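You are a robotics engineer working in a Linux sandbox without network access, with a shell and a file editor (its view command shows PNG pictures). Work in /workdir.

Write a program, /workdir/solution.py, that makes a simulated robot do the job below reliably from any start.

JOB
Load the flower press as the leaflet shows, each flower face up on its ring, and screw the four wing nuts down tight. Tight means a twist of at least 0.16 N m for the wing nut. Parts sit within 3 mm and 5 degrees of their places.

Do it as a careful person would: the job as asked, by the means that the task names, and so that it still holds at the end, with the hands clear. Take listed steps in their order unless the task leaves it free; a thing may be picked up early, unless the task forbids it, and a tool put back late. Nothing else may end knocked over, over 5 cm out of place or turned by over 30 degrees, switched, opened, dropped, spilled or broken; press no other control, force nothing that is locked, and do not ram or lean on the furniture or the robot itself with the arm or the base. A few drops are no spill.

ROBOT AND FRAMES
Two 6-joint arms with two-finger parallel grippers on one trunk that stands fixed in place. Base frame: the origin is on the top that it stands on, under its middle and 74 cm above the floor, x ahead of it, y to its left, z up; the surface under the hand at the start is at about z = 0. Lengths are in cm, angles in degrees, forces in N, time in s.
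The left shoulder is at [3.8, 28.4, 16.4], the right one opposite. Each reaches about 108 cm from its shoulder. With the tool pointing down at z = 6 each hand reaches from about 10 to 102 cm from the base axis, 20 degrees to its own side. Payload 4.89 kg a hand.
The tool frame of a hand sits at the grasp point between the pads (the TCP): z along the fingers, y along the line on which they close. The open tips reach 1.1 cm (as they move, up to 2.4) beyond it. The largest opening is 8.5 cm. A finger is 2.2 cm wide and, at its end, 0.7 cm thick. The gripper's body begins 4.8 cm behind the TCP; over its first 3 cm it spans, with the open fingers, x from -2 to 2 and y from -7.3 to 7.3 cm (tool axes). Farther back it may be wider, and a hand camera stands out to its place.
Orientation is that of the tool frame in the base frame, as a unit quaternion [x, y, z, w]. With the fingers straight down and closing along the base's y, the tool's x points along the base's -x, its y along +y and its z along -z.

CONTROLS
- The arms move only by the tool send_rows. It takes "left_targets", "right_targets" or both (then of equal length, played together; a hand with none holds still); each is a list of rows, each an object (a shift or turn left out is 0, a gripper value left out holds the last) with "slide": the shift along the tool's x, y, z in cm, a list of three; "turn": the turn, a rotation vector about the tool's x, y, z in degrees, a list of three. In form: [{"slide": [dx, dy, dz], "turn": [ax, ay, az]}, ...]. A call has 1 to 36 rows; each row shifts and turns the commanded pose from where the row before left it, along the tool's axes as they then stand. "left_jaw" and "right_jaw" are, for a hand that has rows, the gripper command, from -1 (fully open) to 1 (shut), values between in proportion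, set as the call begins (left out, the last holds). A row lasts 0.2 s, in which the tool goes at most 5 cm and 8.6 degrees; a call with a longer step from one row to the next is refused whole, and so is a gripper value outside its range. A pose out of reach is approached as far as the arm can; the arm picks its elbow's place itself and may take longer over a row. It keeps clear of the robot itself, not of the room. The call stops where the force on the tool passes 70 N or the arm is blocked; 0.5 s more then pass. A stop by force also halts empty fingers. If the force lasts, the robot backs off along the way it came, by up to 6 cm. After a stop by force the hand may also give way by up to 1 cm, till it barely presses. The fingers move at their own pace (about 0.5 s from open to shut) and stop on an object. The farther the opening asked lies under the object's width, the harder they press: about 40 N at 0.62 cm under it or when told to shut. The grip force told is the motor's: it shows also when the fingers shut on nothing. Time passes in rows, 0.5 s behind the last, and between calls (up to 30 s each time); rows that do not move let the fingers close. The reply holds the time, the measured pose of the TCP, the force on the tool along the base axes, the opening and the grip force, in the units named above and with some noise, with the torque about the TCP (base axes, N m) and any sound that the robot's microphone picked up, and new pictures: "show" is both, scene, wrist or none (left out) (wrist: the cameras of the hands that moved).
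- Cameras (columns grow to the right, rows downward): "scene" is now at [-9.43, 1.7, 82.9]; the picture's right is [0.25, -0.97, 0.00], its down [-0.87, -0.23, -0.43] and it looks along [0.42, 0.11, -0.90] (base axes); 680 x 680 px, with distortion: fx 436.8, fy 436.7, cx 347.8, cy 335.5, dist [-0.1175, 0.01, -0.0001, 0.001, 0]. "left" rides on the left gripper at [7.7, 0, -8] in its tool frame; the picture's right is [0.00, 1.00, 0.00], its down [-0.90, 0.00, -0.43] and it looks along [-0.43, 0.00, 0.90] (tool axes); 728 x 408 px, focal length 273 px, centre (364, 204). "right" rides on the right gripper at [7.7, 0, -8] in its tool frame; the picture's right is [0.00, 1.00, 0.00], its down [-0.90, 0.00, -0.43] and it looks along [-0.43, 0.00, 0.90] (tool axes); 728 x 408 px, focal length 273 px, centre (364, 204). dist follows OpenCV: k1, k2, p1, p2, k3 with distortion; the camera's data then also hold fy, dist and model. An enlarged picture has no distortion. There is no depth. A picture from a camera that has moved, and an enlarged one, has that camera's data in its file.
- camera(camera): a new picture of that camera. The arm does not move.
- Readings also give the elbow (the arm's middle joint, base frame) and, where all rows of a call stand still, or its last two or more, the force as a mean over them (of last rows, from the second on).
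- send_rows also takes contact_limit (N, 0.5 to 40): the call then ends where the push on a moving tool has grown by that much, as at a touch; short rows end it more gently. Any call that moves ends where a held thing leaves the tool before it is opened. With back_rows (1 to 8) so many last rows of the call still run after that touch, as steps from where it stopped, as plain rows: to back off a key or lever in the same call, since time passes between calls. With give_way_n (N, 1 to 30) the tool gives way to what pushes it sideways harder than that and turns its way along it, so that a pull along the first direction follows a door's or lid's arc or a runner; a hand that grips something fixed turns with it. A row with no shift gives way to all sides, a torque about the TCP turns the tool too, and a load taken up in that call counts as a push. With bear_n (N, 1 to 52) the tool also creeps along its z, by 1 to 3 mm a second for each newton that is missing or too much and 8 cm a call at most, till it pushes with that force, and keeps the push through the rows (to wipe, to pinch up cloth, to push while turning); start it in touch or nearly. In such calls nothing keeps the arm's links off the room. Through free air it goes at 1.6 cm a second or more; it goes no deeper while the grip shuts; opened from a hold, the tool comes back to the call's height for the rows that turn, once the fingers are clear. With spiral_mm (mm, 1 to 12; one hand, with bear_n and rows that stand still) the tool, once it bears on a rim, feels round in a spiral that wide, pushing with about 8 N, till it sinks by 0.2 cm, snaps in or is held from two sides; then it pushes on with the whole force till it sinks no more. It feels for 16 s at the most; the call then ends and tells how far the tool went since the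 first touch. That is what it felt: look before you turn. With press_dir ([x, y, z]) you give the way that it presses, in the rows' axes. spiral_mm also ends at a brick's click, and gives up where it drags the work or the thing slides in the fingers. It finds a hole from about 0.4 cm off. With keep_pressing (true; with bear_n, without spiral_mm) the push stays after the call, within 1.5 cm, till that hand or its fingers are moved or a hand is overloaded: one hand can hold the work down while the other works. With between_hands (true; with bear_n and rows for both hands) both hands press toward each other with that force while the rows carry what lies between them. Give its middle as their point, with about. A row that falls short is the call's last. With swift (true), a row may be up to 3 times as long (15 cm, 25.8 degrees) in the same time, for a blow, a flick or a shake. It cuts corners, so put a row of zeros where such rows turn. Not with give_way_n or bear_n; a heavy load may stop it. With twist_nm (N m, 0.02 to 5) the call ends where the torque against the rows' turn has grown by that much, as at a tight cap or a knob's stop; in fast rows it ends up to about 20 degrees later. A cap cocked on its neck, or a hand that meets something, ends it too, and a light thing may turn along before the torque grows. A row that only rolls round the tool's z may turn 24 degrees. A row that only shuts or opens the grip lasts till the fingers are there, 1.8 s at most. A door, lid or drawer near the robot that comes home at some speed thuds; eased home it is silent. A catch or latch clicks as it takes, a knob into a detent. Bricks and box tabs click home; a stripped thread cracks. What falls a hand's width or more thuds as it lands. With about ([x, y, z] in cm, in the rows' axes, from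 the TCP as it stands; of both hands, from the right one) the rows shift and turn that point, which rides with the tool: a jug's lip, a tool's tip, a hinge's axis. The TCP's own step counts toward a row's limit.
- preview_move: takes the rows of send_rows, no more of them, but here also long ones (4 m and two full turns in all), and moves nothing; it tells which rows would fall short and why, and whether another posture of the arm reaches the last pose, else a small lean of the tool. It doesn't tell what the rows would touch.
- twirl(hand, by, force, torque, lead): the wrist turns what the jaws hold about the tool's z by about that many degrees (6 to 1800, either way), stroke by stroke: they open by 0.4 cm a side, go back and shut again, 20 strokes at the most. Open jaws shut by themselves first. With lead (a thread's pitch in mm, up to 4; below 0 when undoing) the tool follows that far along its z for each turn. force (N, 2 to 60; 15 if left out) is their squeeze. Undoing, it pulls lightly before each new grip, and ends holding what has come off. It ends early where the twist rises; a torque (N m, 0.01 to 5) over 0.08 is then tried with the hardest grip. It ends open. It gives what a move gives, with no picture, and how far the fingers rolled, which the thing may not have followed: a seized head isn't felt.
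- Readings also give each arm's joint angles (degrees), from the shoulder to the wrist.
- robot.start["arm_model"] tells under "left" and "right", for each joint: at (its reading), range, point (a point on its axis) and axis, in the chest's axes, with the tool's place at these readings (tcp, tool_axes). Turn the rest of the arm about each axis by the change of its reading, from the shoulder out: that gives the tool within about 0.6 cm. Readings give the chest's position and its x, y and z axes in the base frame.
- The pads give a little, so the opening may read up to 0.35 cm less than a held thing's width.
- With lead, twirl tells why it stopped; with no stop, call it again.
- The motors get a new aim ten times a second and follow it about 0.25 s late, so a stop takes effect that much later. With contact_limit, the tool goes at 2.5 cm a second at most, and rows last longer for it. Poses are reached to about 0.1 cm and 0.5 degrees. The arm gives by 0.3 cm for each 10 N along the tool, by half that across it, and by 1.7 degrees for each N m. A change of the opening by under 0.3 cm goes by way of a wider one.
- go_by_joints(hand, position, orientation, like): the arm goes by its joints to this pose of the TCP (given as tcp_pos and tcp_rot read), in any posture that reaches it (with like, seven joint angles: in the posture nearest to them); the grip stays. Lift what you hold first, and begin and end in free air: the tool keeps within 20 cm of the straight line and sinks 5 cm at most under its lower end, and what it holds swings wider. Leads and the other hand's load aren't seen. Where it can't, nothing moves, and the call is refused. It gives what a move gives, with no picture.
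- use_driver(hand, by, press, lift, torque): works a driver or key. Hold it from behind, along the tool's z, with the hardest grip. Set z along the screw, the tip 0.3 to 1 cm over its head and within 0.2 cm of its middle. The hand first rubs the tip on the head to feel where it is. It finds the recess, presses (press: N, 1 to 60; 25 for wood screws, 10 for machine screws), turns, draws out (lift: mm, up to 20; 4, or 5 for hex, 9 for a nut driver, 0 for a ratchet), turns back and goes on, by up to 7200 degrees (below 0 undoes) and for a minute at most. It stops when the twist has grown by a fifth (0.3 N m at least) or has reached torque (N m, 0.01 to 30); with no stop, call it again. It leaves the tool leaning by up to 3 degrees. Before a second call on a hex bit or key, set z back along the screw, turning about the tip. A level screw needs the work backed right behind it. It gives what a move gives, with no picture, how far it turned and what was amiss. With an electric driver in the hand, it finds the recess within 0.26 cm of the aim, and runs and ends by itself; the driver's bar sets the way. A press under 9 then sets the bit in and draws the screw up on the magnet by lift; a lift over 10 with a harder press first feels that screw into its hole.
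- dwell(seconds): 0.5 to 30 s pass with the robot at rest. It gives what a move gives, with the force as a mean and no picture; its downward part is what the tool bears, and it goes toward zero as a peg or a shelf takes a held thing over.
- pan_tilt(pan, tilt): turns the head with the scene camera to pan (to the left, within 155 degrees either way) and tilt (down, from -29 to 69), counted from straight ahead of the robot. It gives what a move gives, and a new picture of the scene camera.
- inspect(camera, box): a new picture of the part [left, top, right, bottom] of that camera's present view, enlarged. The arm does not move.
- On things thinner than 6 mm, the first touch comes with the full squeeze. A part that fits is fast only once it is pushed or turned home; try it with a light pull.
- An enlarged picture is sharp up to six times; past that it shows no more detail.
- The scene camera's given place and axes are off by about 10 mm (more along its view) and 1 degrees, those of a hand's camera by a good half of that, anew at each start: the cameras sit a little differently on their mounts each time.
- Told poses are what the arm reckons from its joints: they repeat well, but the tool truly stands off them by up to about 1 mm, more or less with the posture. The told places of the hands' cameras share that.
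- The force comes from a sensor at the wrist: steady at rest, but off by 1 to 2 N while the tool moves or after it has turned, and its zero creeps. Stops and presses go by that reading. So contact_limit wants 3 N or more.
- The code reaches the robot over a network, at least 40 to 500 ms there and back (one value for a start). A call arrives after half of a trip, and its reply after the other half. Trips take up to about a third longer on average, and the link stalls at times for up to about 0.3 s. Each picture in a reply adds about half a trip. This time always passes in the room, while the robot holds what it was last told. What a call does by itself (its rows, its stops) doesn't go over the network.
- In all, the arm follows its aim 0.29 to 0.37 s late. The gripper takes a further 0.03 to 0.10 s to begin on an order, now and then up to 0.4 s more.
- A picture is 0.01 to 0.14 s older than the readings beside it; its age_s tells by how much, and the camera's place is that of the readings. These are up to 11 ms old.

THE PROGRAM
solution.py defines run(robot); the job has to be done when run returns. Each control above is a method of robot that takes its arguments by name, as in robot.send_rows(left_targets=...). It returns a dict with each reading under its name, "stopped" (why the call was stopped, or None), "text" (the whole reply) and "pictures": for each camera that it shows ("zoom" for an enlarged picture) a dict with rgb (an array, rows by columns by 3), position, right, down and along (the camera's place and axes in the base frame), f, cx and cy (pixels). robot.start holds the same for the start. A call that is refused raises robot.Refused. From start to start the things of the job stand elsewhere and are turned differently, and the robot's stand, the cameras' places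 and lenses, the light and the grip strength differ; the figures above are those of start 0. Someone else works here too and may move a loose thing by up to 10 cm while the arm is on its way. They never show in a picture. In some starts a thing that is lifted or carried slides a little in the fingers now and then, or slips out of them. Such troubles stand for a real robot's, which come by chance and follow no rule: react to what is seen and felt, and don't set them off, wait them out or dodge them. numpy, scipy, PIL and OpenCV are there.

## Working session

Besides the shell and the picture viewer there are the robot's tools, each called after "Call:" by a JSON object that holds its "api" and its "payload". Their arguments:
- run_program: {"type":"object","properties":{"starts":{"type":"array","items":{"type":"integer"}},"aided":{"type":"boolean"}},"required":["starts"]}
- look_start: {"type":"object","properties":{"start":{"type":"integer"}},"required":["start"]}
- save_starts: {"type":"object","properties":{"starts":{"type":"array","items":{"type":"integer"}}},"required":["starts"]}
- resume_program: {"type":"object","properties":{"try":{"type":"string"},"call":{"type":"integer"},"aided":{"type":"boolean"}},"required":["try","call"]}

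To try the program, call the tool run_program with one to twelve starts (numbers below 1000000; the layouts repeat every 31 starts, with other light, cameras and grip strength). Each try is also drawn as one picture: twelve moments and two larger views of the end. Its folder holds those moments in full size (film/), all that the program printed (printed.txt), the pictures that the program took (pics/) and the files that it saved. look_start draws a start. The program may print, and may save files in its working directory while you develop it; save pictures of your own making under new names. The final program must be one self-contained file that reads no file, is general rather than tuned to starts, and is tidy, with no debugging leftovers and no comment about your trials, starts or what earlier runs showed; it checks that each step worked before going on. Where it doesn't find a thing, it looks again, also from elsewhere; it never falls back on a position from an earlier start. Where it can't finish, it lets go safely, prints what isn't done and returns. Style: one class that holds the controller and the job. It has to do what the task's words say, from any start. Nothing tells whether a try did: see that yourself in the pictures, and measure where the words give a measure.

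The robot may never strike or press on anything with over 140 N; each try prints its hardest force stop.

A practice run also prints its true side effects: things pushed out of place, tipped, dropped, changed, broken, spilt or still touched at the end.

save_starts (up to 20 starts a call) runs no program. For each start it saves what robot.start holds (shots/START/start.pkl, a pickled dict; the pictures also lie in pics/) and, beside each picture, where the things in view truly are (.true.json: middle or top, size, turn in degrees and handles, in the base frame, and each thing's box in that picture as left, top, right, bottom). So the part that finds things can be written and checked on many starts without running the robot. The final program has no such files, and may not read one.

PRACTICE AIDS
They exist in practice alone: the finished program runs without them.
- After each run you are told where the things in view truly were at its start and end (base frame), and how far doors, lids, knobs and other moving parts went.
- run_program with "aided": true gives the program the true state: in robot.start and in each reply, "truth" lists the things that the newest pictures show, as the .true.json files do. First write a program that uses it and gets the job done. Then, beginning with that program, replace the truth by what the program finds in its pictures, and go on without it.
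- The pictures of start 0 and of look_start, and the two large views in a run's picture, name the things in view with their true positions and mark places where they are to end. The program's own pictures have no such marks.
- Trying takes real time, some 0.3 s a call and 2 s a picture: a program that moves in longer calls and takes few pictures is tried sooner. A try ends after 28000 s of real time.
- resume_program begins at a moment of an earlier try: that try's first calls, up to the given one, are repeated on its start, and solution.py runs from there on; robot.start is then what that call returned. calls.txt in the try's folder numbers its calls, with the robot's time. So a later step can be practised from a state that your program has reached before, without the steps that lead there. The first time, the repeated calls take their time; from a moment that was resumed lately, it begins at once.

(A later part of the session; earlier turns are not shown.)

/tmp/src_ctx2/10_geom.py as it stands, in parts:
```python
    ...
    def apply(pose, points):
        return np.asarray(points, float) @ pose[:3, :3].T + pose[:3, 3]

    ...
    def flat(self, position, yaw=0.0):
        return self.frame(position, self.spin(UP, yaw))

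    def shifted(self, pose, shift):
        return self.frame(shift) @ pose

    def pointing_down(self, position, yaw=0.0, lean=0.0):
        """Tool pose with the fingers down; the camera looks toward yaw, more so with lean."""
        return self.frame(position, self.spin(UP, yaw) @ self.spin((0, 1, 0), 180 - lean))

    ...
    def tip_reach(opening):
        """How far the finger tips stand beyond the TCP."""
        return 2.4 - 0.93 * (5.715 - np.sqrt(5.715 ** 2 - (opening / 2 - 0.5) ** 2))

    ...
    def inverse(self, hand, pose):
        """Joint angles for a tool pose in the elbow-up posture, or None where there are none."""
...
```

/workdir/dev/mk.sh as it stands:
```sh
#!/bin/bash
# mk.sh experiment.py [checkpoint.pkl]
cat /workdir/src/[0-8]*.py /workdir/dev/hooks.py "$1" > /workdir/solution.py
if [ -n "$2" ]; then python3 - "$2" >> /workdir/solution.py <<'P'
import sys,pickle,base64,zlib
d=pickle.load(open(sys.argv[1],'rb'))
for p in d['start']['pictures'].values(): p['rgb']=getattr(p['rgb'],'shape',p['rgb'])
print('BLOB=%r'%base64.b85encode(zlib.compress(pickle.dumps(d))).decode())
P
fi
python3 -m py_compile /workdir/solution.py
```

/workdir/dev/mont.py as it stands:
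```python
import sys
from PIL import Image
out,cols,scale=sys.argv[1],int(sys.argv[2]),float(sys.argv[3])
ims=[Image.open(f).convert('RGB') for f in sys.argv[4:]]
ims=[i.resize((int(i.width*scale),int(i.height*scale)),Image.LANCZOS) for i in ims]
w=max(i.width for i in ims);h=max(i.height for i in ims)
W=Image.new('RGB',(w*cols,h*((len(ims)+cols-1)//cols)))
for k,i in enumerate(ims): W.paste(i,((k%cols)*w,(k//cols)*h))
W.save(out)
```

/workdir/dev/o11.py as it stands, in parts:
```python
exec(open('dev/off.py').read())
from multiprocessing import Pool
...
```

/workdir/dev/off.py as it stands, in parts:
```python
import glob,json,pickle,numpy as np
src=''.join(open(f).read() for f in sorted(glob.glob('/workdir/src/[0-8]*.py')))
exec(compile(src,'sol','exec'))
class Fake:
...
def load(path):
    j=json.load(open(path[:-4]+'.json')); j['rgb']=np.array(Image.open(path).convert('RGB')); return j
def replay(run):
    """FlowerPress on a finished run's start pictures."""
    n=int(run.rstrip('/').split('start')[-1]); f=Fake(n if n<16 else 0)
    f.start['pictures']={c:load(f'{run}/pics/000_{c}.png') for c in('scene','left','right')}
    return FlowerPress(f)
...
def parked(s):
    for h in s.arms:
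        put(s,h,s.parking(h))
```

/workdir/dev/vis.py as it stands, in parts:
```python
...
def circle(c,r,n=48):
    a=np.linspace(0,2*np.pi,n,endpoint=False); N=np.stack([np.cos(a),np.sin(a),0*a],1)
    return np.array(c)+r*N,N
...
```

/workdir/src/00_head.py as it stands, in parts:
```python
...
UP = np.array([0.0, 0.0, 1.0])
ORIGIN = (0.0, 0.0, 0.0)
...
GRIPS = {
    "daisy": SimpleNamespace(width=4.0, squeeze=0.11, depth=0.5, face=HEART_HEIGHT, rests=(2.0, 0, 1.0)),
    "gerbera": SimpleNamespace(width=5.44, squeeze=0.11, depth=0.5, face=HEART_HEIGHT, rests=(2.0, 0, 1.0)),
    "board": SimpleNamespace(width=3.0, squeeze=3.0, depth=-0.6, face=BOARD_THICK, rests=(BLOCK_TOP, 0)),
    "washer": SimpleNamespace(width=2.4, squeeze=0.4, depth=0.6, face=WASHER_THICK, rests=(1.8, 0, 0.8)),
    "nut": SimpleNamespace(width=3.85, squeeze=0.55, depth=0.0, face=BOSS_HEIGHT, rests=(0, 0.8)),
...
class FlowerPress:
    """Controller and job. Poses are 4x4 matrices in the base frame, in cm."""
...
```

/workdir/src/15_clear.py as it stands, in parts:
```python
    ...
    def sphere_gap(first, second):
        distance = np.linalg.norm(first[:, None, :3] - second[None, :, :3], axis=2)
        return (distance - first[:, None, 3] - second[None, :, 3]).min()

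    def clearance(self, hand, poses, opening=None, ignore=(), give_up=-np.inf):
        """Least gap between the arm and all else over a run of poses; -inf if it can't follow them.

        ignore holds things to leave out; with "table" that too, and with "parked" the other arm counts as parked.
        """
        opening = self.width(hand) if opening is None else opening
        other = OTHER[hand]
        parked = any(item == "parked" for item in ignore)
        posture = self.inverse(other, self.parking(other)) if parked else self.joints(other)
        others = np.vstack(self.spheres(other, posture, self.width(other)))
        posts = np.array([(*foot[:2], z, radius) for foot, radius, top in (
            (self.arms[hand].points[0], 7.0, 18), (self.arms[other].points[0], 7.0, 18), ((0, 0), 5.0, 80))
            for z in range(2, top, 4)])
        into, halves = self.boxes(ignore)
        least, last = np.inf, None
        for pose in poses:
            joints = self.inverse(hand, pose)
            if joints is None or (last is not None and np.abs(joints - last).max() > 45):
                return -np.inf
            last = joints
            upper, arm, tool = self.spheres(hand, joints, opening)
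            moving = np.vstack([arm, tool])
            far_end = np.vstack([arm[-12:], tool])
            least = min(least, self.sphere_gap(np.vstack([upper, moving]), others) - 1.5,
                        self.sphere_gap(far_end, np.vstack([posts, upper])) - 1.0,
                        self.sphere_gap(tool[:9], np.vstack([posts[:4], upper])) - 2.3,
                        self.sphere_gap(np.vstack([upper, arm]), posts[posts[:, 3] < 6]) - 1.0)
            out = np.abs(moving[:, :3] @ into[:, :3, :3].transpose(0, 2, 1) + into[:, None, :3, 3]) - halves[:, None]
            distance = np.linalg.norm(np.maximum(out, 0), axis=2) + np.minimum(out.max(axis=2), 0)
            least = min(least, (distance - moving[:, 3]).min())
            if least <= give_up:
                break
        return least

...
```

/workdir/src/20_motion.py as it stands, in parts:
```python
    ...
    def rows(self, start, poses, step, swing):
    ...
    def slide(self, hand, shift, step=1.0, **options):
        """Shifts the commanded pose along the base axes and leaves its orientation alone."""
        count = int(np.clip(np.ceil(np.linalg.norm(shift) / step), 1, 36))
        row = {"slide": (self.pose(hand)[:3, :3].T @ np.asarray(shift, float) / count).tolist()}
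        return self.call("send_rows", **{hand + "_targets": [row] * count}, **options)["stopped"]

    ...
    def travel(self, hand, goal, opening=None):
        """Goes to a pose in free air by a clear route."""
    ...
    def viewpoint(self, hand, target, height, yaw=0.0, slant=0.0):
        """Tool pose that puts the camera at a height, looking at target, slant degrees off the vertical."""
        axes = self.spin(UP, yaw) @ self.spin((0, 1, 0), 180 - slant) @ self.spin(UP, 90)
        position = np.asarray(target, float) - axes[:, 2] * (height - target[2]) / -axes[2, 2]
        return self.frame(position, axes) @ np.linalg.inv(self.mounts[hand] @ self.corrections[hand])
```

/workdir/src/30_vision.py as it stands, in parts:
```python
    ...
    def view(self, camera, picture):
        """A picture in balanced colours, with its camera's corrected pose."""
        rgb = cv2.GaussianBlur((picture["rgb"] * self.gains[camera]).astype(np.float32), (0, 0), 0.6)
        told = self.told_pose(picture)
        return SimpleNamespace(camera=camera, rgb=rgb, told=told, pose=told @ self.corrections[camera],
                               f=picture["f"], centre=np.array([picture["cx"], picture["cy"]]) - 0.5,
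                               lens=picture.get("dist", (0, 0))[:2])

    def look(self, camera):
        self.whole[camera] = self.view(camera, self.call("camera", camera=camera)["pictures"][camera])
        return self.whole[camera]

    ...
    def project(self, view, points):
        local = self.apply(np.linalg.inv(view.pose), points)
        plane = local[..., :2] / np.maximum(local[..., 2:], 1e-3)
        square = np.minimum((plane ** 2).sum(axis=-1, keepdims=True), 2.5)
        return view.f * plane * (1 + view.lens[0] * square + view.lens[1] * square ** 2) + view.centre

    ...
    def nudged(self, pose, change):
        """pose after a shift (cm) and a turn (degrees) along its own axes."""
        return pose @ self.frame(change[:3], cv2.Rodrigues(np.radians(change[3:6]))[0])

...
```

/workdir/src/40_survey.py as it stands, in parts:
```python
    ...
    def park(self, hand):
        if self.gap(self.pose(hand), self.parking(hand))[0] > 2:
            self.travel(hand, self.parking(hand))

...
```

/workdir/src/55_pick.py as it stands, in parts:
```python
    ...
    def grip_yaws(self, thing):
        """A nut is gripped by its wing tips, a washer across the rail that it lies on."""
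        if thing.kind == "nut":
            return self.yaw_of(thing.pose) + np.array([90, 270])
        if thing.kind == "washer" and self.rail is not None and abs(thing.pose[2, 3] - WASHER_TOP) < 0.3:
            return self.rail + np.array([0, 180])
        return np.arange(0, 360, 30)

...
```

View /tmp/m.png

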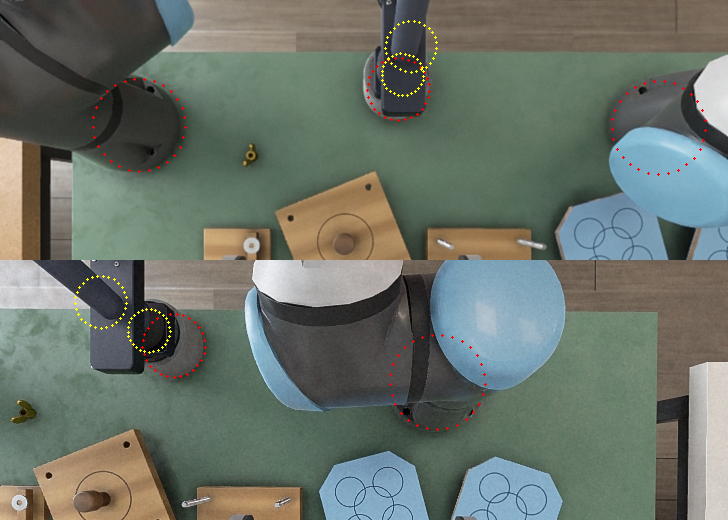

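```bash
cd /workdir; cat > dev/e18.py <<'P'
import re
def run(robot):
    s=FlowerPress(robot)
    for h in s.arms: s.slide(h,(0,0,max(0,38-s.pose(h)[2,3])),step=4)
    for h in s.arms: s.park(h)
    s.travel('left',s.viewpoint('left',np.array([-4,0,25.]),32,-140,80)) if 0 else None
    for h,pos,yaw in (('right',(25,-22,36),150),('left',(30,15,36),200)):
        s.travel(h,s.pointing_down(pos,yaw,40)); s.look(h); s.park(h)
    s.swing=145; s.park('right'); s.look('scene')
    h='left'
    for lean in (0,):
      for x in (25,21,17,13,9):
        line=''
        for y in range(-18,-56,-4):
            pose=s.pointing_down((x,y,3),-90,lean)
            j=s.inverse(h,pose)
            way=[s.pointing_down((35,0,25),-45),s.pointing_down((30,y,20),-90),s.shifted(pose,UP*10),pose]
            t=robot.preview_move(left_targets=s.rows(s.pose(h),way,np.inf,np.inf))['text']
            line+=' ok ' if 'every row' in t else ' body' if 'body' in t else ' othr' if 'other arm' in t else ' far '
        print(x,line)
    for z in (5,15,30,50):
        line=''
        for x in range(12,-21,-3):
            way=[s.pointing_down((25,0,z+10),-90),s.pointing_down((x,14,z),-90),s.pointing_down((x,0,z),-90)]
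            t=robot.preview_move(left_targets=s.rows(s.pose(h),way,np.inf,np.inf))['text']
            m=re.search(r'row 3: (.*?); short by ([\d.]+)',t) if 'row 3 (' in t else None
            line+=f' {x}:'+(m.group(2) if m else 'ok' if 'every' in t else '?')
        print(z,line)
P
dev/mk.sh dev/e18.py
```

```text
(no output)
```

Call:
{"api": "run_program", "payload": {"starts": [1]}}

```text
start 1: the program ran to its end; ended at 60 s after 114 calls; force stops 0; side effects: none; picture: runs/044_start1/film.png
truly, at the start (base frame, cm): blotter pad middle [21.0, 21.7, 2.9], turned -108.0 degrees; blotter pad middle [27.1, 46.5, 2.9], turned -72.0 degrees; blotter pad middle [49.8, 29.8, 2.9], turned -77.0 degrees; daisy head middle [45.7, 9.1, 2.3], turned -86.0 degrees; daisy head middle [46.2, 2.0, 2.3], turned -86.0 degrees; daisy head middle [46.6, -5.2, 2.3], turned -86.0 degrees; daisy head middle [47.1, -12.4, 2.3], turned -86.0 degrees; gerbera head middle [47.5, -20.4, 2.3], turned -86.0 degrees; press top board middle [17.8, -13.2, 4.6], turned -108.0 degrees; washer middle [32.1, -34.3, 1.9], turned -100.0 degrees; washer middle [37.0, -35.2, 1.9], turned -100.0 degrees; washer middle [41.9, -36.0, 1.9], turned -100.0 degrees; washer middle [46.8, -36.8, 1.9], turned -100.0 degrees; wing nut middle [34.1, -16.5, 1.0], turned -32.0 degrees; leaflet middle [62.2, -2.2, 13.3], turned -89.0 degrees; peg board middle [46.6, -5.6, 1.0], turned -86.0 degrees
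truly, at the end (base frame, cm): blotter pad middle [21.0, 21.7, 2.9], turned -108.0 degrees; blotter pad middle [27.1, 46.5, 2.9], turned -72.0 degrees; blotter pad middle [49.8, 29.8, 2.9], turned -77.0 degrees; daisy head middle [45.7, 9.1, 2.3], turned -86.0 degrees; daisy head middle [46.2, 2.0, 2.3], turned -86.0 degrees; daisy head middle [46.6, -5.2, 2.3], turned -86.0 degrees; daisy head middle [47.1, -12.4, 2.3], turned -86.0 degrees; gerbera head middle [47.5, -20.4, 2.3], turned -86.0 degrees; press top board middle [17.8, -13.2, 4.6], turned -108.0 degrees; washer middle [32.1, -34.3, 1.9], turned -100.0 degrees; washer middle [37.0, -35.2, 1.9], turned -100.0 degrees; washer middle [41.9, -36.0, 1.9], turned -100.0 degrees; washer middle [46.8, -36.8, 1.9], turned -100.0 degrees; wing nut middle [11.9, -30.8, 1.0], turned 92.0 degrees; wing nut middle [15.2, -37.8, 1.0], turned 96.0 degrees; wing nut middle [34.1, -16.5, 1.0], turned -32.0 degrees
25  ok  ok  ok  ok  ok  ok  ok  far  far  far 
21  ok  ok  ok  ok  ok  body othr far  far  far 
17  ok  ok  ok  ok  othr othr othr far  far  far 
13  ok  ok  ok  ok  othr othr othr far  far  far 
9  ok  ok  ok  othr othr othr othr far  far  far 
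5  12:ok 9:4.8 6:6.4 3:6.4 0:7.3 -3:7.3 -6:6.6 -9:5.0 -12:ok -15:ok -18:1.9
15  12:ok 9:ok 6:3.1 3:3.5 0:6.4 -3:7.3 -6:7.3 -9:5.7 -12:3.9 -15:ok -18:1.3
30  12:ok 9:ok 6:ok 3:2.8 0:3.4 -3:3.8 -6:7.3 -9:7.3 -12:5.7 -15:4.4 -18:ok
50  12:ok 9:ok 6:ok 3:ok 0:ok -3:3.4 -6:3.5 -9:7.0 -12:7.3 -15:7.0 -18:5.2
```

```bash
cd /workdir; python3 - <<'P'
exec(open('dev/off.py').read())
s=replay('runs/044_start1'); ims=[]
fs=sorted(glob.glob('runs/044_start1/pics/*.png'))[3:]; print(fs)
for f in fs[:2]:
    d=load(f); v=s.view(f.split('_')[-1][:-4],d); im=d['rgb'].copy()
    for x in (0,-5,-10,-15):
        for p in s.project(v,np.c_[np.full(9,x),np.zeros(9),np.arange(0,90,10)]): cv2.circle(im,tuple(int(np.clip(x,-999,9999)) for x in p),2,(255,0,0) if x==0 else (255,255,0),-1)
    ims.append(im)
a=np.vstack(ims); b=np.zeros((816,680,3),np.uint8); b[:680]=load(fs[2])['rgb']
Image.fromarray(np.hstack([a,b])).resize((1126,653)).save('/tmp/m.png')
P
```

```text
['runs/044_start1/pics/011_right.png', 'runs/044_start1/pics/018_left.png', 'runs/044_start1/pics/026_scene.png']
```

View /tmp/m.png

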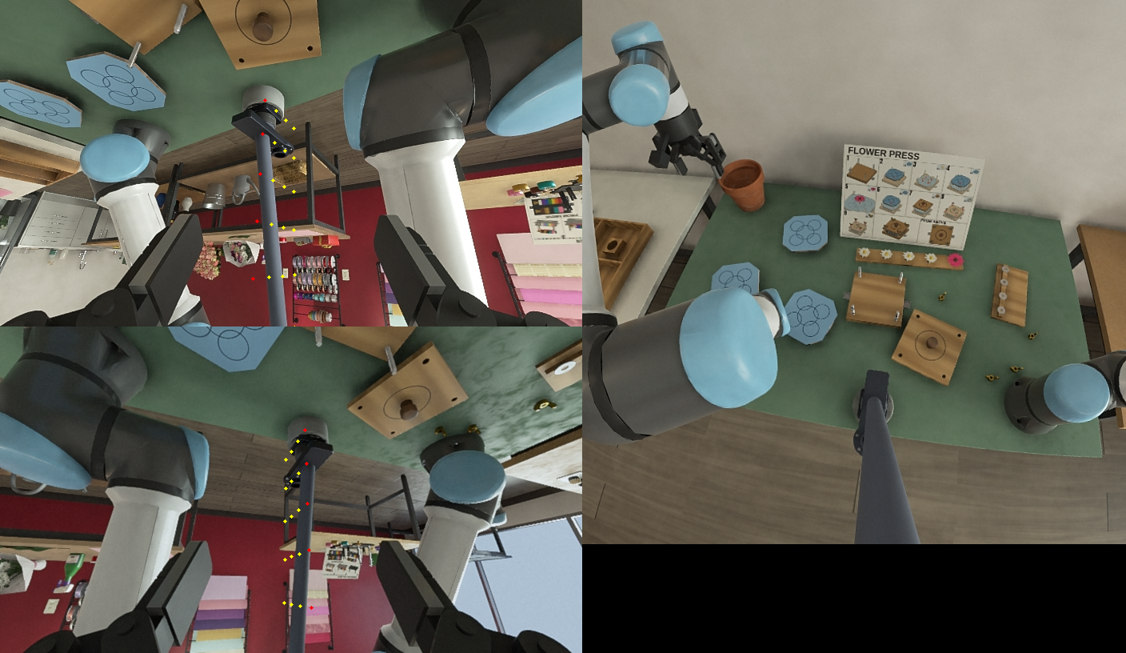

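```bash
cd /workdir; python3 - <<'P'
def sub(p,a,b,n=1):
    p='/workdir/src/'+p; s=open(p).read(); assert s.count(a)>=1,(p,a); open(p,'w').write(s.replace(a,b) if n==0 else s.replace(a,b,n))
sub('15_clear.py','''        posts = np.array([(*foot[:2], z, radius) for foot, radius, top in (
            (self.arms[hand].points[0], 7.0, 18), (self.arms[other].points[0], 7.0, 18), ((0, 0), 5.0, 80))
            for z in range(2, top, 4)])
''','''        feet = np.array([(*arm.points[0][:2], z, 6.5) for arm in self.arms.values() for z in range(1, 18, 4)])
        mast = np.vstack([np.linspace((0, 0, 10, 2.2), (-14, 0, 80, 2.2), 24), (0, 0, 1, 5.5), (0, 0, 9, 5), (-7, 0, 10, 3)])
        mast[:, :3] = self.apply(self.flat(ORIGIN, self.now["head pan, tilt"][0]), mast[:, :3])
''')
sub('15_clear.py','''            least = min(least, self.sphere_gap(np.vstack([upper, moving]), others) - 1.5,
                        self.sphere_gap(far_end, np.vstack([posts, upper])) - 1.0,
                        self.sphere_gap(tool[:9], np.vstack([posts[:4], upper])) - 2.3,
                        self.sphere_gap(np.vstack([upper, arm]), posts[posts[:, 3] < 6]) - 1.0)
''','''            least = min(least, self.sphere_gap(np.vstack([upper, moving]), np.vstack([others, mast])) - 1.5,
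                        self.sphere_gap(arm[-12:], np.vstack([feet, upper])) - 0.5,
                        self.sphere_gap(tool, np.vstack([feet, upper])) - 1.8)
''')
sub('15_clear.py','''            far_end = np.vstack([arm[-12:], tool])
''','')
P
cat > dev/o11.py <<'P'
exec(open('dev/off.py').read())
from multiprocessing import Pool
s=FlowerPress(Fake(0)); parked(s)
def gp(kind,pose,yaw,lean):
    g=GRIPS[kind]; return s.nudged(s.pointing_down(pose[:3,3],yaw,lean),(0,0,g.depth-s.tip_reach(g.width),0,0,0))
def path(hand,th,yaw,lean):
    g=gp('nut',th.pose,yaw,lean); r=s.shifted(g,4.5*UP)
    if lean==0: return [s.nudged(r,(-7.7,0,-5,0,0,0)),r,g]
    return [s.nudged(g,(0,0,-5,0,0,0)),g]
def cell(p):
    out=[]
    for ny in range(0,180,30):
        th=SimpleNamespace(kind='nut',pose=s.flat((*p,1),ny)); s.things=[th]; got='.'
        for ch,hand,sw,lean in (('r','right',0,0),('l','left',90,0),('L','left',145,0),('2','right',0,-20),('3','right',0,-35),('5','right',0,-50),('6','right',0,-65),('a','left',145,-20),('b','left',145,-35),('c','left',145,-50),('d','left',145,-65),('A','left',90,-35),('B','left',0,-50)):
            s.swing=sw
            if any(s.clearance(hand,s.line(*path(hand,th,yaw,lean)),5,(th,'table','parked'),0)>0 for yaw in s.grip_yaws(th)): got=ch;break
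        out.append(got)
    return ''.join(out)
ys=range(2,-64,-4); xs=range(28,2,-3)
with Pool(2) as P: R=P.map(cell,[(x,y) for x in xs for y in ys])
print('   ',' '.join(f'{y:6d}' for y in ys))
for i,x in enumerate(xs): print(f'{x:3d}',' '.join(R[i*len(ys):(i+1)*len(ys)]))
P
time python3 dev/o11.py
```

```text
         2     -2     -6    -10    -14    -18    -22    -26    -30    -34    -38    -42    -46    -50    -54    -58    -62
 28 rrrrrr rrrrrr rrrrrr rrrrrr rrrrrr rrrrrr rrrrrr rrrrrr rrrrrr LLllLL L2LLLL L2LLLL 222222 222222 rrrrrr rrrrrr rrrrrr
 25 rrrrrr rrrrrr rrrrrr rrrrrr rrrrrr rrrrrr rrrrrr rrrrrr LLlllL LLLLLL L5LLLL L32L2L LL222L 322223 222222 rrrrrr rrrrrr
 22 rrrrrr rrrrrr rrrrrr rrrrrr rrrrrr rrrrrr rrrrrr llllll LLlllL LLLL2L LLL32L L53223 633225 532225 322225 222222 rrrrrr
 19 rrrrrr rrrrrr rrrrrr rrrrrr rrrrrr rrrrrr rrrrrr llllll Llll22 LaL332 5.5333 665335 653335 533236 322236 222233 rrrrrr
 16 rrrrrr rrrrrr rrrrrr rrrrrr rrrrrr rrrrrr llllll llllll LLLl32 356533 ..6553 ..655. .6555. 65335. 332356 222253 222222
 13 2rr22r 2r22rr rr22rr rrrrrr rrrrrr rrrrrr llllll Lllll2 336653 5..655 ....6. ...... ..6... 6555.. 533366 322363 222232
 10 .52332 .23325 222225 r22rrr rrrrrr rrrrrr llllll 2llll3 335b55 .....5 ...... ...... ...... .5.... 5335.6 322563 222332
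  7 ...55. ..55.. .b33.. aa2r3b rrrrrr rrrrrr llllll 22lll3 335d65 ...... ...... ...... ...... 6..... 535665 323553 222532
  4 ...... ...... .c.... bb223b 2arrrr rrrrrr llllll 323lll .336b5 ...... ...... ...... ...... ...... 335.65 223653 222632
real	0m11.058s
user	0m20.375s
sys	0m0.125s
```

```bash
cd /workdir; sed -n 4p runs/041_start1/log.txt | cut -c180-; tail -32 runs/041_start1/log.txt | cut -c1-200;  grep -E "bolts|stray|thread|tip" runs/041_start4/log.txt | cut -c1-200 | head -20
```

```text
aisy', 46, 9), ('daisy', 46, 2), ('daisy', 47, -5), ('daisy', 47, -12), ('gerbera', 48, -20), ('washer', 42, -36), ('washer', 37, -35), ('washer', 32, -34), ('washer', 47, -37), ('nut', 15, -37), ('nut', 26, -43), ('nut', 34, -16), ('nut', 12, -30), ('nut', 24, -5)] 168.628
[636s #512] in hand nut 1.283 [ 0.03  0.01  0.    0.   -0.    0.  ]
[644s #517] threaded nut 0.701
[648s #523] brass 0.59
[648s #523] brass 0.0
[648s #523] brass 0.0
[648s #523] brass 0.0
[648s #524] pick nut right [24.13 -5.33  1.  ] 428.32
[651s #527] SETBACK a nut is not where it was
[661s #538] brass 0.561
[661s #538] brass 0.0
[661s #538] brass 0.0
[661s #538] brass 0.0
[661s #538] SETBACK no hand has room to grip a nut
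[670s #549] brass 0.548
[670s #549] brass 0.0
[670s #549] brass 0.0
[670s #549] brass 0.0
[670s #549] SETBACK no hand has room to grip a nut
[679s #560] brass 0.569
[679s #560] brass 0.0
[679s #560] brass 0.0
[679s #560] brass 0.0
[679s #560] SETBACK no hand has room to grip a nut
[688s #571] brass 0.574
[688s #571] brass 0.0
[688s #571] brass 0.0
[688s #571] brass 0.0
[688s #571] SETBACK no hand has room to grip a nut
[697s #582] brass 0.58
[697s #582] brass 0.0
[697s #582] brass 0.0
[697s #582] brass 0.0
[126s #100] [('pot', 60, 61), ('leaflet', 52, 4), ('wall', 71, 2), ('stack', 30, 13), ('bolts', 30, 13), ('pad', 24, 51), ('pad', 48, 40), ('pad', 21, 30), ('board', 31, -4), ('daisy', 46, 20), ('dais
[438s #341] bolts [(np.float64(0.38), [-0.08, -0.56]), (np.float64(0.25), [0.21, 0.32]), (np.float64(0.4), [-0.03, 0.21]), (np.float64(0.31), [0.31, -0.04])]
[462s #362] tip 0.883 [-0.03 -0.02  0.  ]
[469s #367] threaded washer 0.937
[473s #373] bolts [(np.float64(0.28), [-0.05, -0.06]), (np.float64(0.22), [0.23, 0.29]), (np.float64(0.32), [-0.09, 0.22]), (np.float64(0.28), [0.25, 0.0])]
[491s #390] tip 0.911 [ 0.   -0.02  0.  ]
[499s #396] threaded washer 1.085
[504s #402] bolts [(np.float64(0.24), [0.06, 0.05]), (np.float64(0.24), [0.26, 0.32]), (np.float64(0.35), [-0.03, 0.23]), (np.float64(0.25), [0.21, -0.34])]
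[522s #420] tip 0.866 [-0.02 -0.02  0.  ]
[530s #425] threaded washer 0.896
[534s #431] bolts [(np.float64(0.28), [0.06, 0.07]), (np.float64(0.32), [0.26, 0.33]), (np.float64(0.39), [-0.06, 0.23]), (np.float64(0.31), [0.29, 0.07])]
[553s #448] tip 0.877 [ 0.   -0.02  0.  ]
[564s #456] threaded washer 1.065
[568s #462] bolts [(np.float64(0.26), [0.13, 0.2]), (np.float64(0.24), [0.27, 0.09]), (np.float64(0.36), [-0.05, 0.26]), (np.float64(0.26), [0.31, 0.02])]
[671s #547] bolts [(np.float64(0.56), [0.13, 0.16]), (np.float64(0.24), [0.25, 0.09]), (np.float64(0.38), [-0.06, 0.22]), (np.float64(0.28), [0.33, -0.02])]
[775s #632] bolts [(np.float64(0.43), [0.12, 0.18]), (np.float64(0.22), [0.27, 0.42]), (np.float64(0.29), [-0.1, 0.27]), (np.float64(0.25), [0.27, -0.01])]
[878s #717] bolts [(np.float64(0.64), [0.12, 0.14]), (np.float64(0.29), [0.2, 0.19]), (np.float64(0.36), [-0.08, 0.22]), (np.float64(0.26), [0.38, -0.13])]
[981s #802] bolts [(np.float64(0.58), [0.11, 0.16]), (np.float64(0.29), [0.37, 0.15]), (np.float64(0.38), [-0.09, 0.22]), (np.float64(0.31), [0.25, 0.04])]
[1085s #887] bolts [(np.float64(0.67), [0.16, 0.15]), (np.float64(0.31), [0.27, 0.24]), (np.float64(0.38), [-0.1, 0.22]), (np.float64(0.24), [0.23, -0.16])]
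```

```bash
cd /workdir; ls runs/041_start4/pics | sed -n '/34[0-9]_\|37[0-9]_\|43[0-9]_/p' | grep png; python3 dev/mont.py /tmp/m.png 2 0.9 runs/041_start4/pics/341_*.png runs/041_start4/pics/373_*.png  runs/041_start2/pics/18[78]_*.png runs/041_start2/pics/193_*.png
```

```text
344_zoom.png
347_zoom.png
372_zoom.png
431_zoom.png
433_zoom.pngTraceback (most recent call last):
  File "/workdir/dev/mont.py", line 4, in <module>
    ims=[Image.open(f).convert('RGB') for f in sys.argv[4:]]
         ~~~~~~~~~~^^^
    fp = builtins.open(filename, "rb")
FileNotFoundError: [Errno 2] No such file or directory: 'runs/041_start4/pics/341_*.png'
```

View /tmp/m.png

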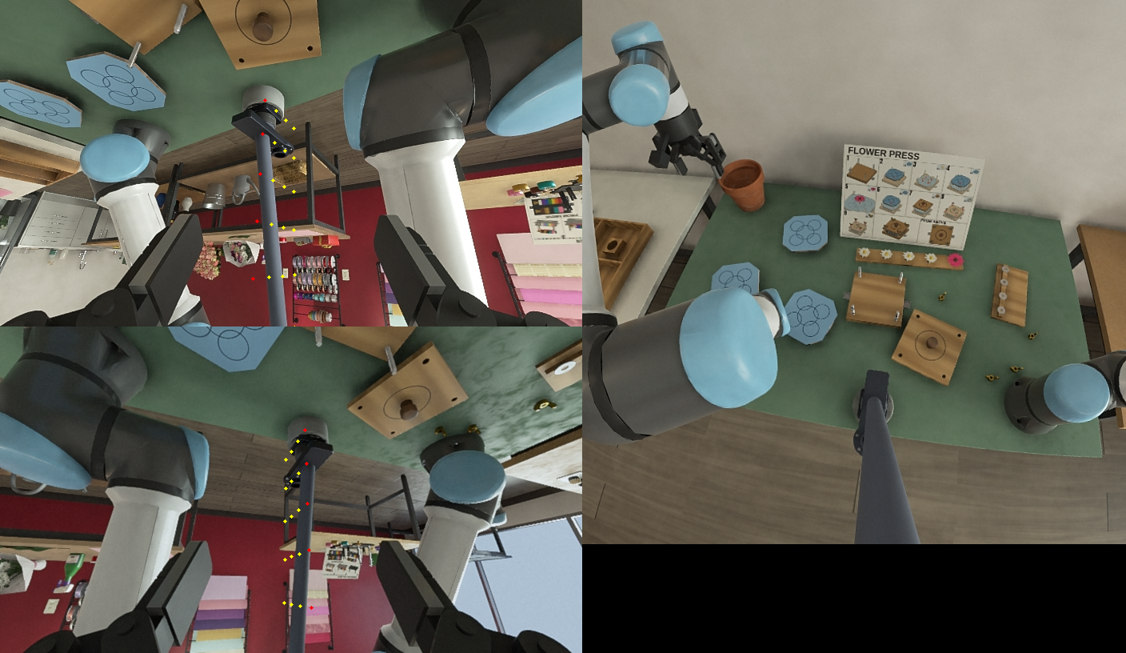

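```bash
cd /workdir; ls runs/041_start4/pics | grep png | sed -n '60,80p' | tr '\n' ' '; grep -n inspect runs/041_start4/text.txt | sed -n '52,66p' | cut -c1-40 | tr '\n' ' '; sed -n 338,342p runs/041_start4/calls.txt; ls runs/041_start2/pics | grep png | sed -n '30,44p' | tr '\n' ' '
```

```text
287_zoom.png 290_zoom.png 296_zoom.png 301_zoom.png 306_zoom.png 309_zoom.png 316_zoom.png 321_zoom.png 330_zoom.png 334_zoom.png 344_zoom.png 347_zoom.png 353_zoom.png 358_zoom.png 361_zoom.png 368_zoom.png 372_zoom.png 380_zoom.png 387_zoom.png 390_zoom.png 398_zoom.png 294:#294 inspect {'camera': 'left', 'box 298:#298 inspect {'camera': 'left', 'box 307:#307 inspect {'camera': 'scene', 'bo 310:#310 inspect {'camera': 'scene', 'bo 315:#315 inspect {'camera': 'scene', 'bo 320:#320 inspect {'camera': 'left', 'box 323:#323 inspect {'camera': 'left', 'box 329:#329 inspect {'camera': 'left', 'box 333:#333 inspect {'camera': 'left', 'box 341:#341 inspect {'camera': 'left', 'box 347:#347 inspect {'camera': 'right', 'bo 350:#350 inspect {'camera': 'right', 'bo 358:#358 inspect {'camera': 'right', 'bo 362:#362 inspect {'camera': 'right', 'bo 364:#364 inspect {'camera': 'right', 'bo 338 436.2 s preview_move
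339 436.3 s preview_move
340 438.0 s send_rows
341 438.1 s inspect
342 438.6 s preview_move
141_zoom.png 151_zoom.png 154_zoom.png 160_zoom.png 166_zoom.png 170_zoom.png 173_zoom.png 181_zoom.png 187_zoom.png 195_zoom.png 200_zoom.png 203_zoom.png 216_zoom.png 221_zoom.png 222_zoom.png 
```

```bash
cd /workdir; cat >> dev/off.py <<'P'
def pic(run,call):
    calls=[int(l.split()[0][1:]) for l in open(f'{run}/text.txt') if l.split()[1] in('inspect','camera','pan_tilt')]
    fs=sorted((f for f in glob.glob(f'{run}/pics/*.png') if '/000_' not in f),key=lambda f:int(f.split('/')[-1].split('_')[0]))
    assert len(fs)==len(calls),(len(fs),len(calls))
    return fs[max(i for i,c in enumerate(calls) if c<=call)]
P
cat > dev/pm.py <<'P'
# pm.py cols scale run:call ...
import sys,subprocess
exec(open('/workdir/dev/off.py').read())
fs=[pic('runs/'+a.split(':')[0],int(c)) for a in sys.argv[3:] for c in a.split(':')[1].split(',')]
print(fs); subprocess.run(['python3','dev/mont.py','/tmp/m.png',*sys.argv[1:3],*fs])
P
python3 dev/pm.py 2 0.8 041_start4:341,373 041_start2:188,193,160,263
```

```text
['runs/041_start4/pics/380_zoom.png', 'runs/041_start4/pics/414_zoom.png', 'runs/041_start2/pics/216_zoom.png', 'runs/041_start2/pics/221_zoom.png', 'runs/041_start2/pics/181_zoom.png', 'runs/041_start2/pics/296_zoom.png']
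```

View /tmp/m.png

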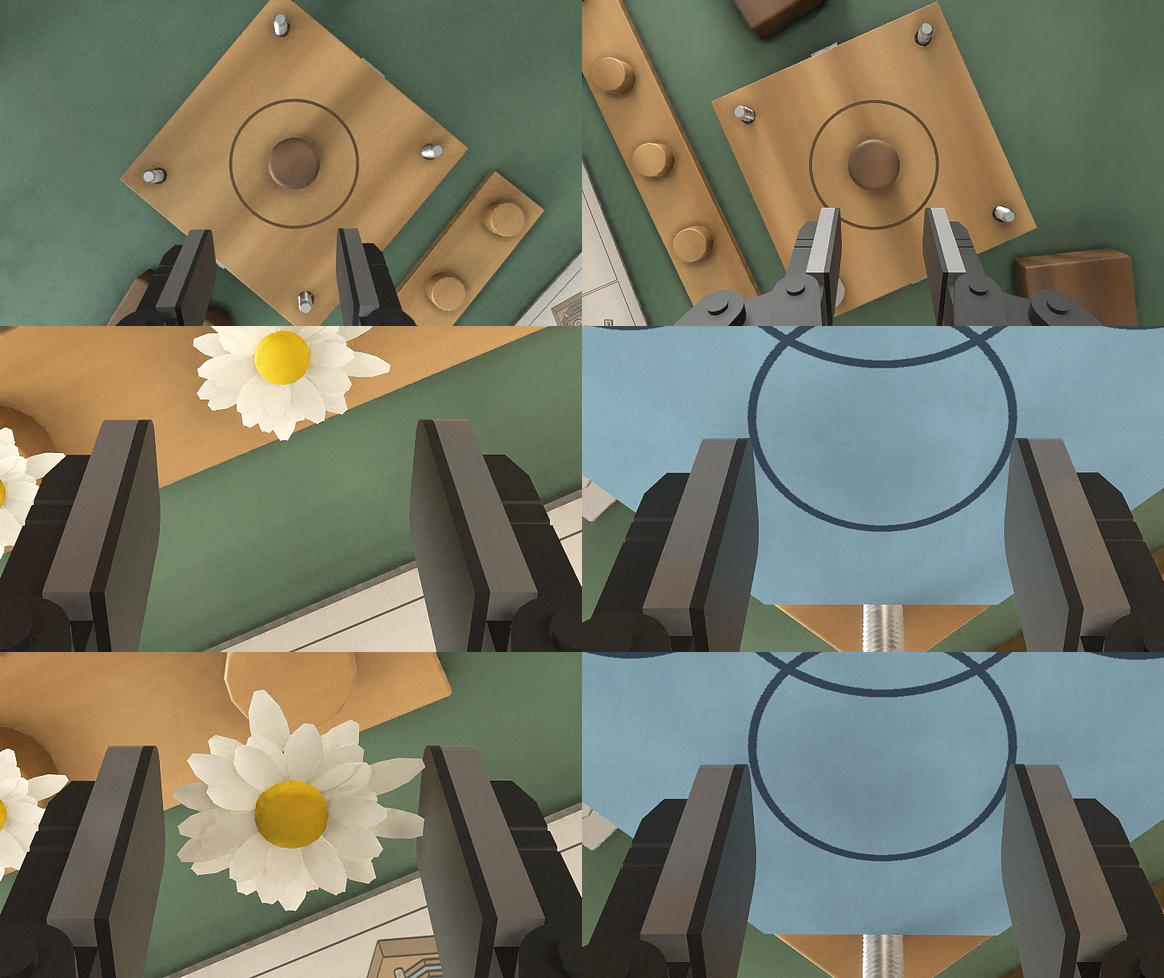

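```bash
cd /workdir; for r in 038_start0 038_start1 038_start2 041_start0 041_start1 041_start2 041_start4; do echo $r; grep -A6 -E "pick (daisy|gerbera)" runs/$r/log.txt | grep -E "pick|gripped|in hand" | sed -e 's/.*pick \(.\).* \[\(.*\)\] \(.*\)/\1 \2 yaw \3/' -e 's/.*gripped [a-z]* \[.*, .*, \(.*\)\] F.* w \(.*\)/z \1 w \2/' -e 's/.*in hand [a-z]* \([0-9.]*\).*/share \1|/' | tr '\n' ' ' | tr '|' '\n' | tr -s ' '; done; sed -n 183,187p runs/041_start2/text.txt | cut -c1-200
```

```text
038_start0
d 46.77 19.03 2.3 yaw 330 z 3.94 w 3.95 1.1 share 0.722
 share 0.75
 d 46.46 11.82 2.3 yaw 330 z 3.96 w 3.95 0.7 share 0.722
 share 0.722
 d 46.32 4.59 2.3 yaw 330 z 4.05 w 3.95 0.9 share 0.75
 share 0.778
 d 46.16 -2.61 2.3 yaw 300 z 4.02 w 3.93 1.3 share 0.75
 share 0.778
 g 46. -10.45 2.3 yaw 300 z 3.76 w 5.36 0.9 share 0.694
 share 0.75
 038_start1
d 45.82 9.21 2.3 yaw 60 z 3.94 w 3.87 1.3 share 0.75
 share 0.75
 d 46.14 2.06 2.3 yaw 60 z 3.99 w 3.9 1.0 share 0.694
 share 0.694
 d 46.73 -5.1 2.3 yaw 30 z 3.95 w 3.97 1.3 share 0.722
 share 0.722
 d 47.05 -12.3 2.3 yaw 30 z 3.99 w 3.97 0.7 share 0.694
 share 0.722
 g 47.69 -20.14 2.3 yaw 300 z 3.7 w 5.41 0.9 share 0.694
 share 0.694
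 038_start2
d 44.25 20.08 2.3 yaw 330 z 4.08 w 3.96 2.1 share 0.75
 share 0.75
 d 43.83 12.85 2.3 yaw 330 z 4.04 w 3.96 1.0 share 0.75
 share 0.75
 d 43.34 5.82 2.3 yaw 330 z 3.94 w 3.91 1.4 share 0.75
 share 0.75
 d 42.86 -1.38 2.3 yaw 300 z 4.0 w 3.91 0.9 share 0.722
 share 0.75
 g 42.22 -9.22 2.3 yaw 300 z 3.73 w 5.31 0.9 share 0.722
 share 0.694
 041_start0
d 46.68 19.05 2.3 yaw 330 z 3.96 w 3.95 1.1 share 0.722
 share 0.722
 d 46.6 11.75 2.3 yaw 330 z 3.92 w 3.95 1.1 share 0.722
 share 0.722
 d 46.31 4.61 2.3 yaw 330 z 3.96 w 3.95 0.7 share 0.722
 share 0.722
 d 46.15 -2.59 2.3 yaw 300 z 3.97 w 3.93 1.4 share 0.778
 share 0.778
 g 45.99 -10.43 2.3 yaw 300 z 3.69 w 5.33 0.8 share 0.694
 share 0.694
 041_start1
d 45.71 9.19 2.3 yaw 60 z 4.0 w 3.9 0.6 share 0.694
 share 0.722
 d 46.22 1.96 2.3 yaw 60 z 3.94 w 3.9 0.9 share 0.694
 share 0.694
 d 46.61 -5.13 2.3 yaw 60 z 3.95 w 3.97 0.7 share 0.694
 share 0.694
 d 47.09 -12.33 2.3 yaw 30 z 3.94 w 3.97 0.9 share 0.75
 share 0.75
 g 47.57 -20.17 2.3 yaw 300 z 3.65 w 5.41 0.6 share 0.694
 share 0.694
 041_start2
d 44.3 19.97 2.3 yaw 330 z 3.94 w 3.96 1.5 share 0.75
 share 0.778
 d 43.81 12.94 2.3 yaw 330 z 3.93 w 3.91 0.1 share 0.556
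 share 0.222
 d 43.77 12.89 2.3 yaw 330 z 3.89 w 3.91 0.1 share 0.417
 share 0.0
 d 43.74 12.85 2.3 yaw 330 z 3.84 w 3.91 0.1 share 0.417
 share 0.222
 d 43.77 12.8 2.3 yaw 330 z 4.07 w 3.89 0.1 share 0.417
 share 0.0
 d 43.32 5.72 2.3 yaw 300 z 4.05 w 3.89 1.5 share 0.806
 share 0.778
 d 42.84 -1.48 2.3 yaw 300 z 3.94 w 3.91 0.8 share 0.75
 share 0.75
 d 43.58 12.51 2.3 yaw 330 z 3.95 w 3.84 0.3 share 0.833
 share 0.833
 g 42.08 -9.11 2.3 yaw 300 z 3.8 w 5.31 1.2 share 0.806
 share 0.694
 041_start4
d 45.73 20.26 2.3 yaw 330 z 3.9 w 3.92 0.6 share 0.722
 share 0.722
 d 45.68 13.08 2.3 yaw 330 z 3.95 w 3.92 1.4 share 0.722
 share 0.722
 d 45.98 5.89 2.3 yaw 330 z 3.96 w 3.92 0.8 share 0.722
 share 0.75
 d 46.14 -1.31 2.3 yaw 300 z 3.89 w 3.97 0.9 share 0.722
 share 0.722
 g 46.3 -8.99 2.3 yaw 300 z 3.72 w 5.4 0.6 share 0.694
 share 0.694
 #183 send_rows {'left_targets': 1, 'left_jaw': 0.0894117647058823} l=[43.8, 12.95, 3.94] j=[21.3, 13.5, 0.0, 125.5, 139.3, 90.1, -9.2] w=4.12 F=[-0.6, -0.1, -0.3] left_mean force: [-0.85, 0.28, 0.49] 
#184 send_rows {'left_targets': 1, 'left_jaw': 0.0894117647058823} l=[43.8, 12.95, 3.93] j=[21.3, 13.6, 0.0, 125.5, 139.3, 90.1, -9.2] w=3.91 F=[-0.5, 0.1, -0.2] left_mean force: [-0.65, 0.0, -0.26] |
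#185 send_rows {'left_targets': 1, 'left_jaw': 0.016470588235294237} l=[43.8, 12.95, 3.93] j=[21.3, 13.6, 0.0, 125.5, 139.4, 90.1, -9.2] w=4.21 F=[-0.8, -0.2, -0.1] left_mean force: [-0.67, 0.02, -0.0
#186 send_rows {'left_targets': 1, 'left_jaw': 0.09411764705882353} l=[43.8, 12.95, 3.93] j=[21.3, 13.6, 0.0, 125.5, 139.4, 90.1, -9.2] w=3.91 F=[-0.6, 0.1, -0.4] left_mean force: [-0.63, -0.04, -0.15
#187 send_rows {'left_targets': 3} l=[43.79, 12.94, 7.99] j=[21.3, 8.8, 0.0, 123.2, 132.4, 90.1, -9.2] w=3.91 F=[0.2, -0.1, -0.5] left joints allow a turn about the tool's z of: [160.0, -180.0]
```

```bash
cd /workdir; python3 - <<'P'
import re
L=open('runs/041_start2/text.txt').read().splitlines()
for a,b in ((176,187),(212,222),(286,295)):
  for l in L[a-1:b]:
    print(re.sub(r"j=\[.*?\]|left_mean force.*?right_mean force: \[.*?\]|left joints allow.*?\]|send_rows|left_","",l)[:230])
P
grep -n "43.58" -A5 runs/041_start2/log.txt | cut -c1-160;  grep "locate daisy" runs/041_start2/log.txt runs/038_start2/log.txt
```

```text
#176 inspect {'camera': 'left', 'box': [224, 128, 513, 289]} 2.52 times; it has an f, cx and cy of its own
#177  {'targets': 1, 'jaw': -0.10588235294117654} l=[43.85, 13.01, 6.53]  w=4.76 F=[0.0, 0.5, -0.2] 
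#178  {'targets': 4, 'contact_limit': 5} l=[43.92, 12.9, 4.91]  w=4.76 F=[-0.2, -0.7, 0.3] 
#179  {'targets': 7, 'contact_limit': 4} l=[43.79, 12.97, 4.0]  w=4.76 F=[-0.7, 0.1, -0.3] 
#180  {'targets': 1, 'jaw': 0.007058823529411784} l=[43.79, 12.97, 4.0]  w=4.23 F=[-0.9, 0.1, -0.2]  | 
#181  {'targets': 1, 'jaw': 0.08470588235294119} l=[43.79, 12.97, 4.0]  w=3.96 F=[-1.1, 0.0, -0.1]  | 
#182  {'targets': 1, 'jaw': 0.0117647058823529} l=[43.79, 12.97, 3.99]  w=4.16 F=[-0.9, 0.4, 0.0]  | 
#183  {'targets': 1, 'jaw': 0.0894117647058823} l=[43.8, 12.95, 3.94]  w=4.12 F=[-0.6, -0.1, -0.3]  |  | stopped in row 1 (left hand): the held thing left the tool; the commanded pose is now the measured one
#184  {'targets': 1, 'jaw': 0.0894117647058823} l=[43.8, 12.95, 3.93]  w=3.91 F=[-0.5, 0.1, -0.2]  | 
#185  {'targets': 1, 'jaw': 0.016470588235294237} l=[43.8, 12.95, 3.93]  w=4.21 F=[-0.8, -0.2, -0.1]  | 
#186  {'targets': 1, 'jaw': 0.09411764705882353} l=[43.8, 12.95, 3.93]  w=3.91 F=[-0.6, 0.1, -0.4]  | 
#187  {'targets': 3} l=[43.79, 12.94, 7.99]  w=3.91 F=[0.2, -0.1, -0.5] 
#212 inspect {'camera': 'left', 'box': [225, 129, 511, 289]} 2.55 times; it has an f, cx and cy of its own
#213  {'targets': 1, 'jaw': -0.10588235294117654} l=[43.81, 12.89, 6.38]  w=4.71 F=[-0.6, 0.0, -0.2] 
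#214  {'targets': 4, 'contact_limit': 5} l=[43.83, 12.88, 4.84]  w=4.71 F=[0.4, -0.5, 0.0] 
#215  {'targets': 7, 'contact_limit': 4} l=[43.77, 12.87, 3.89]  w=4.71 F=[-0.2, 0.3, -0.2] 
#216  {'targets': 1, 'jaw': 0.007058823529411784} l=[43.77, 12.87, 3.89]  w=4.21 F=[0.6, 0.5, 0.2]  | 
#217  {'targets': 1, 'jaw': 0.08470588235294119} l=[43.77, 12.87, 3.89]  w=3.91 F=[0.3, 0.7, 0.0]  | 
#218  {'targets': 1, 'jaw': 0.0117647058823529} l=[43.77, 12.87, 3.88]  w=4.21 F=[0.2, 0.4, 0.2]  | 
#219  {'targets': 1, 'jaw': 0.0894117647058823} l=[43.77, 12.87, 3.88]  w=3.91 F=[0.1, 0.3, 0.3]  | 
#220  {'targets': 1, 'jaw': 0.016470588235294237} l=[43.77, 12.87, 3.89]  w=4.21 F=[0.0, 0.4, 0.4]  | 
#221  {'targets': 1, 'jaw': 0.09411764705882353} l=[43.77, 12.87, 3.89]  w=3.91 F=[0.4, 0.3, 0.1]  | 
#222  {'targets': 3} l=[43.82, 12.9, 7.91]  w=3.91 F=[-0.4, 0.9, -0.5] 
#286  {'targets': 1, 'jaw': -0.10588235294117654} l=[43.72, 12.79, 6.45]  w=4.67 F=[0.2, 0.4, 0.7] 
#287  {'targets': 4, 'contact_limit': 5} l=[43.79, 12.69, 4.92]  w=4.67 F=[-0.3, -0.3, -0.4] 
#288  {'targets': 7, 'contact_limit': 4} l=[43.69, 12.7, 4.08]  w=4.67 F=[0.5, -0.3, -0.7] 
#289  {'targets': 1, 'jaw': 0.007058823529411784} l=[43.69, 12.68, 4.08]  w=4.21 F=[0.1, -0.3, -0.1]  | 
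#290  {'targets': 1, 'jaw': 0.08470588235294119} l=[43.69, 12.68, 4.07]  w=3.89 F=[0.3, -0.2, -0.3]  | 
#291  {'targets': 1, 'jaw': 0.0117647058823529} l=[43.69, 12.68, 4.07]  w=4.21 F=[0.2, -0.4, 0.2]  | 
#292  {'targets': 1, 'jaw': 0.0894117647058823} l=[43.69, 12.68, 4.07]  w=3.89 F=[0.0, -0.1, 0.3]  | 
#293  {'targets': 1, 'jaw': 0.016470588235294237} l=[43.69, 12.68, 4.07]  w=4.21 F=[-0.1, -0.2, -0.2]  | 
#294  {'targets': 1, 'jaw': 0.09411764705882353} l=[43.69, 12.68, 4.07]  w=3.89 F=[0.5, -0.1, 0.2]  | 
#295  {'targets': 3} l=[43.68, 12.67, 8.06]  w=3.89 F=[0.5, 0.2, -0.1] 
87:[446s #387] pick daisy left [43.58 12.51  2.3 ] 330
88-[453s #390] sight daisy 1.0 [43.67 12.64  2.3 ] 0.0
89-[455s #393] sight daisy 1.0 [43.64 12.65  2.3 ] 0.0
90-[455s #393] locate daisy [43.67 12.64  2.24] miss 0.008
91-[470s #403] gripped left [43.69, 12.66, 3.95] F [0.3, -0.3, -0.6] T [0.04, 0.06, -0.03] w 3.84 0.3 
92-[471s #405] in hand daisy 0.833 [ 0.05 -0.08  0.    0.    0.   -0.  ]
runs/041_start2/log.txt:[202s #149] locate daisy [44.34 20.14  2.3 ] miss 0.004
runs/041_start2/log.txt:[231s #176] locate daisy [43.86 12.97  2.3 ] miss 0.0
runs/041_start2/log.txt:[266s #212] locate daisy [43.81 12.91  2.22] miss 0.039
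runs/041_start2/log.txt:[299s #247] locate daisy [43.77 12.79  2.22] miss 0.017
runs/041_start2/log.txt:[337s #285] locate daisy [43.71 12.72  2.3 ] miss 0.034
runs/041_start2/log.txt:[369s #320] locate daisy [43.35  5.79  2.31] miss 0.024
runs/041_start2/log.txt:[401s #352] locate daisy [42.86 -1.41  2.22] miss 0.018
runs/041_start2/log.txt:[455s #393] locate daisy [43.67 12.64  2.24] miss 0.008
runs/038_start2/log.txt:[195s #88] locate daisy [44.34 20.15  2.28] miss 0.004
runs/038_start2/log.txt:[224s #111] locate daisy [43.84 13.    2.28] miss 0.005
runs/038_start2/log.txt:[251s #134] locate daisy [43.37  5.81  2.25] miss 0.011
runs/038_start2/log.txt:[282s #157] locate daisy [42.88 -1.38  2.25] miss 0.04
```

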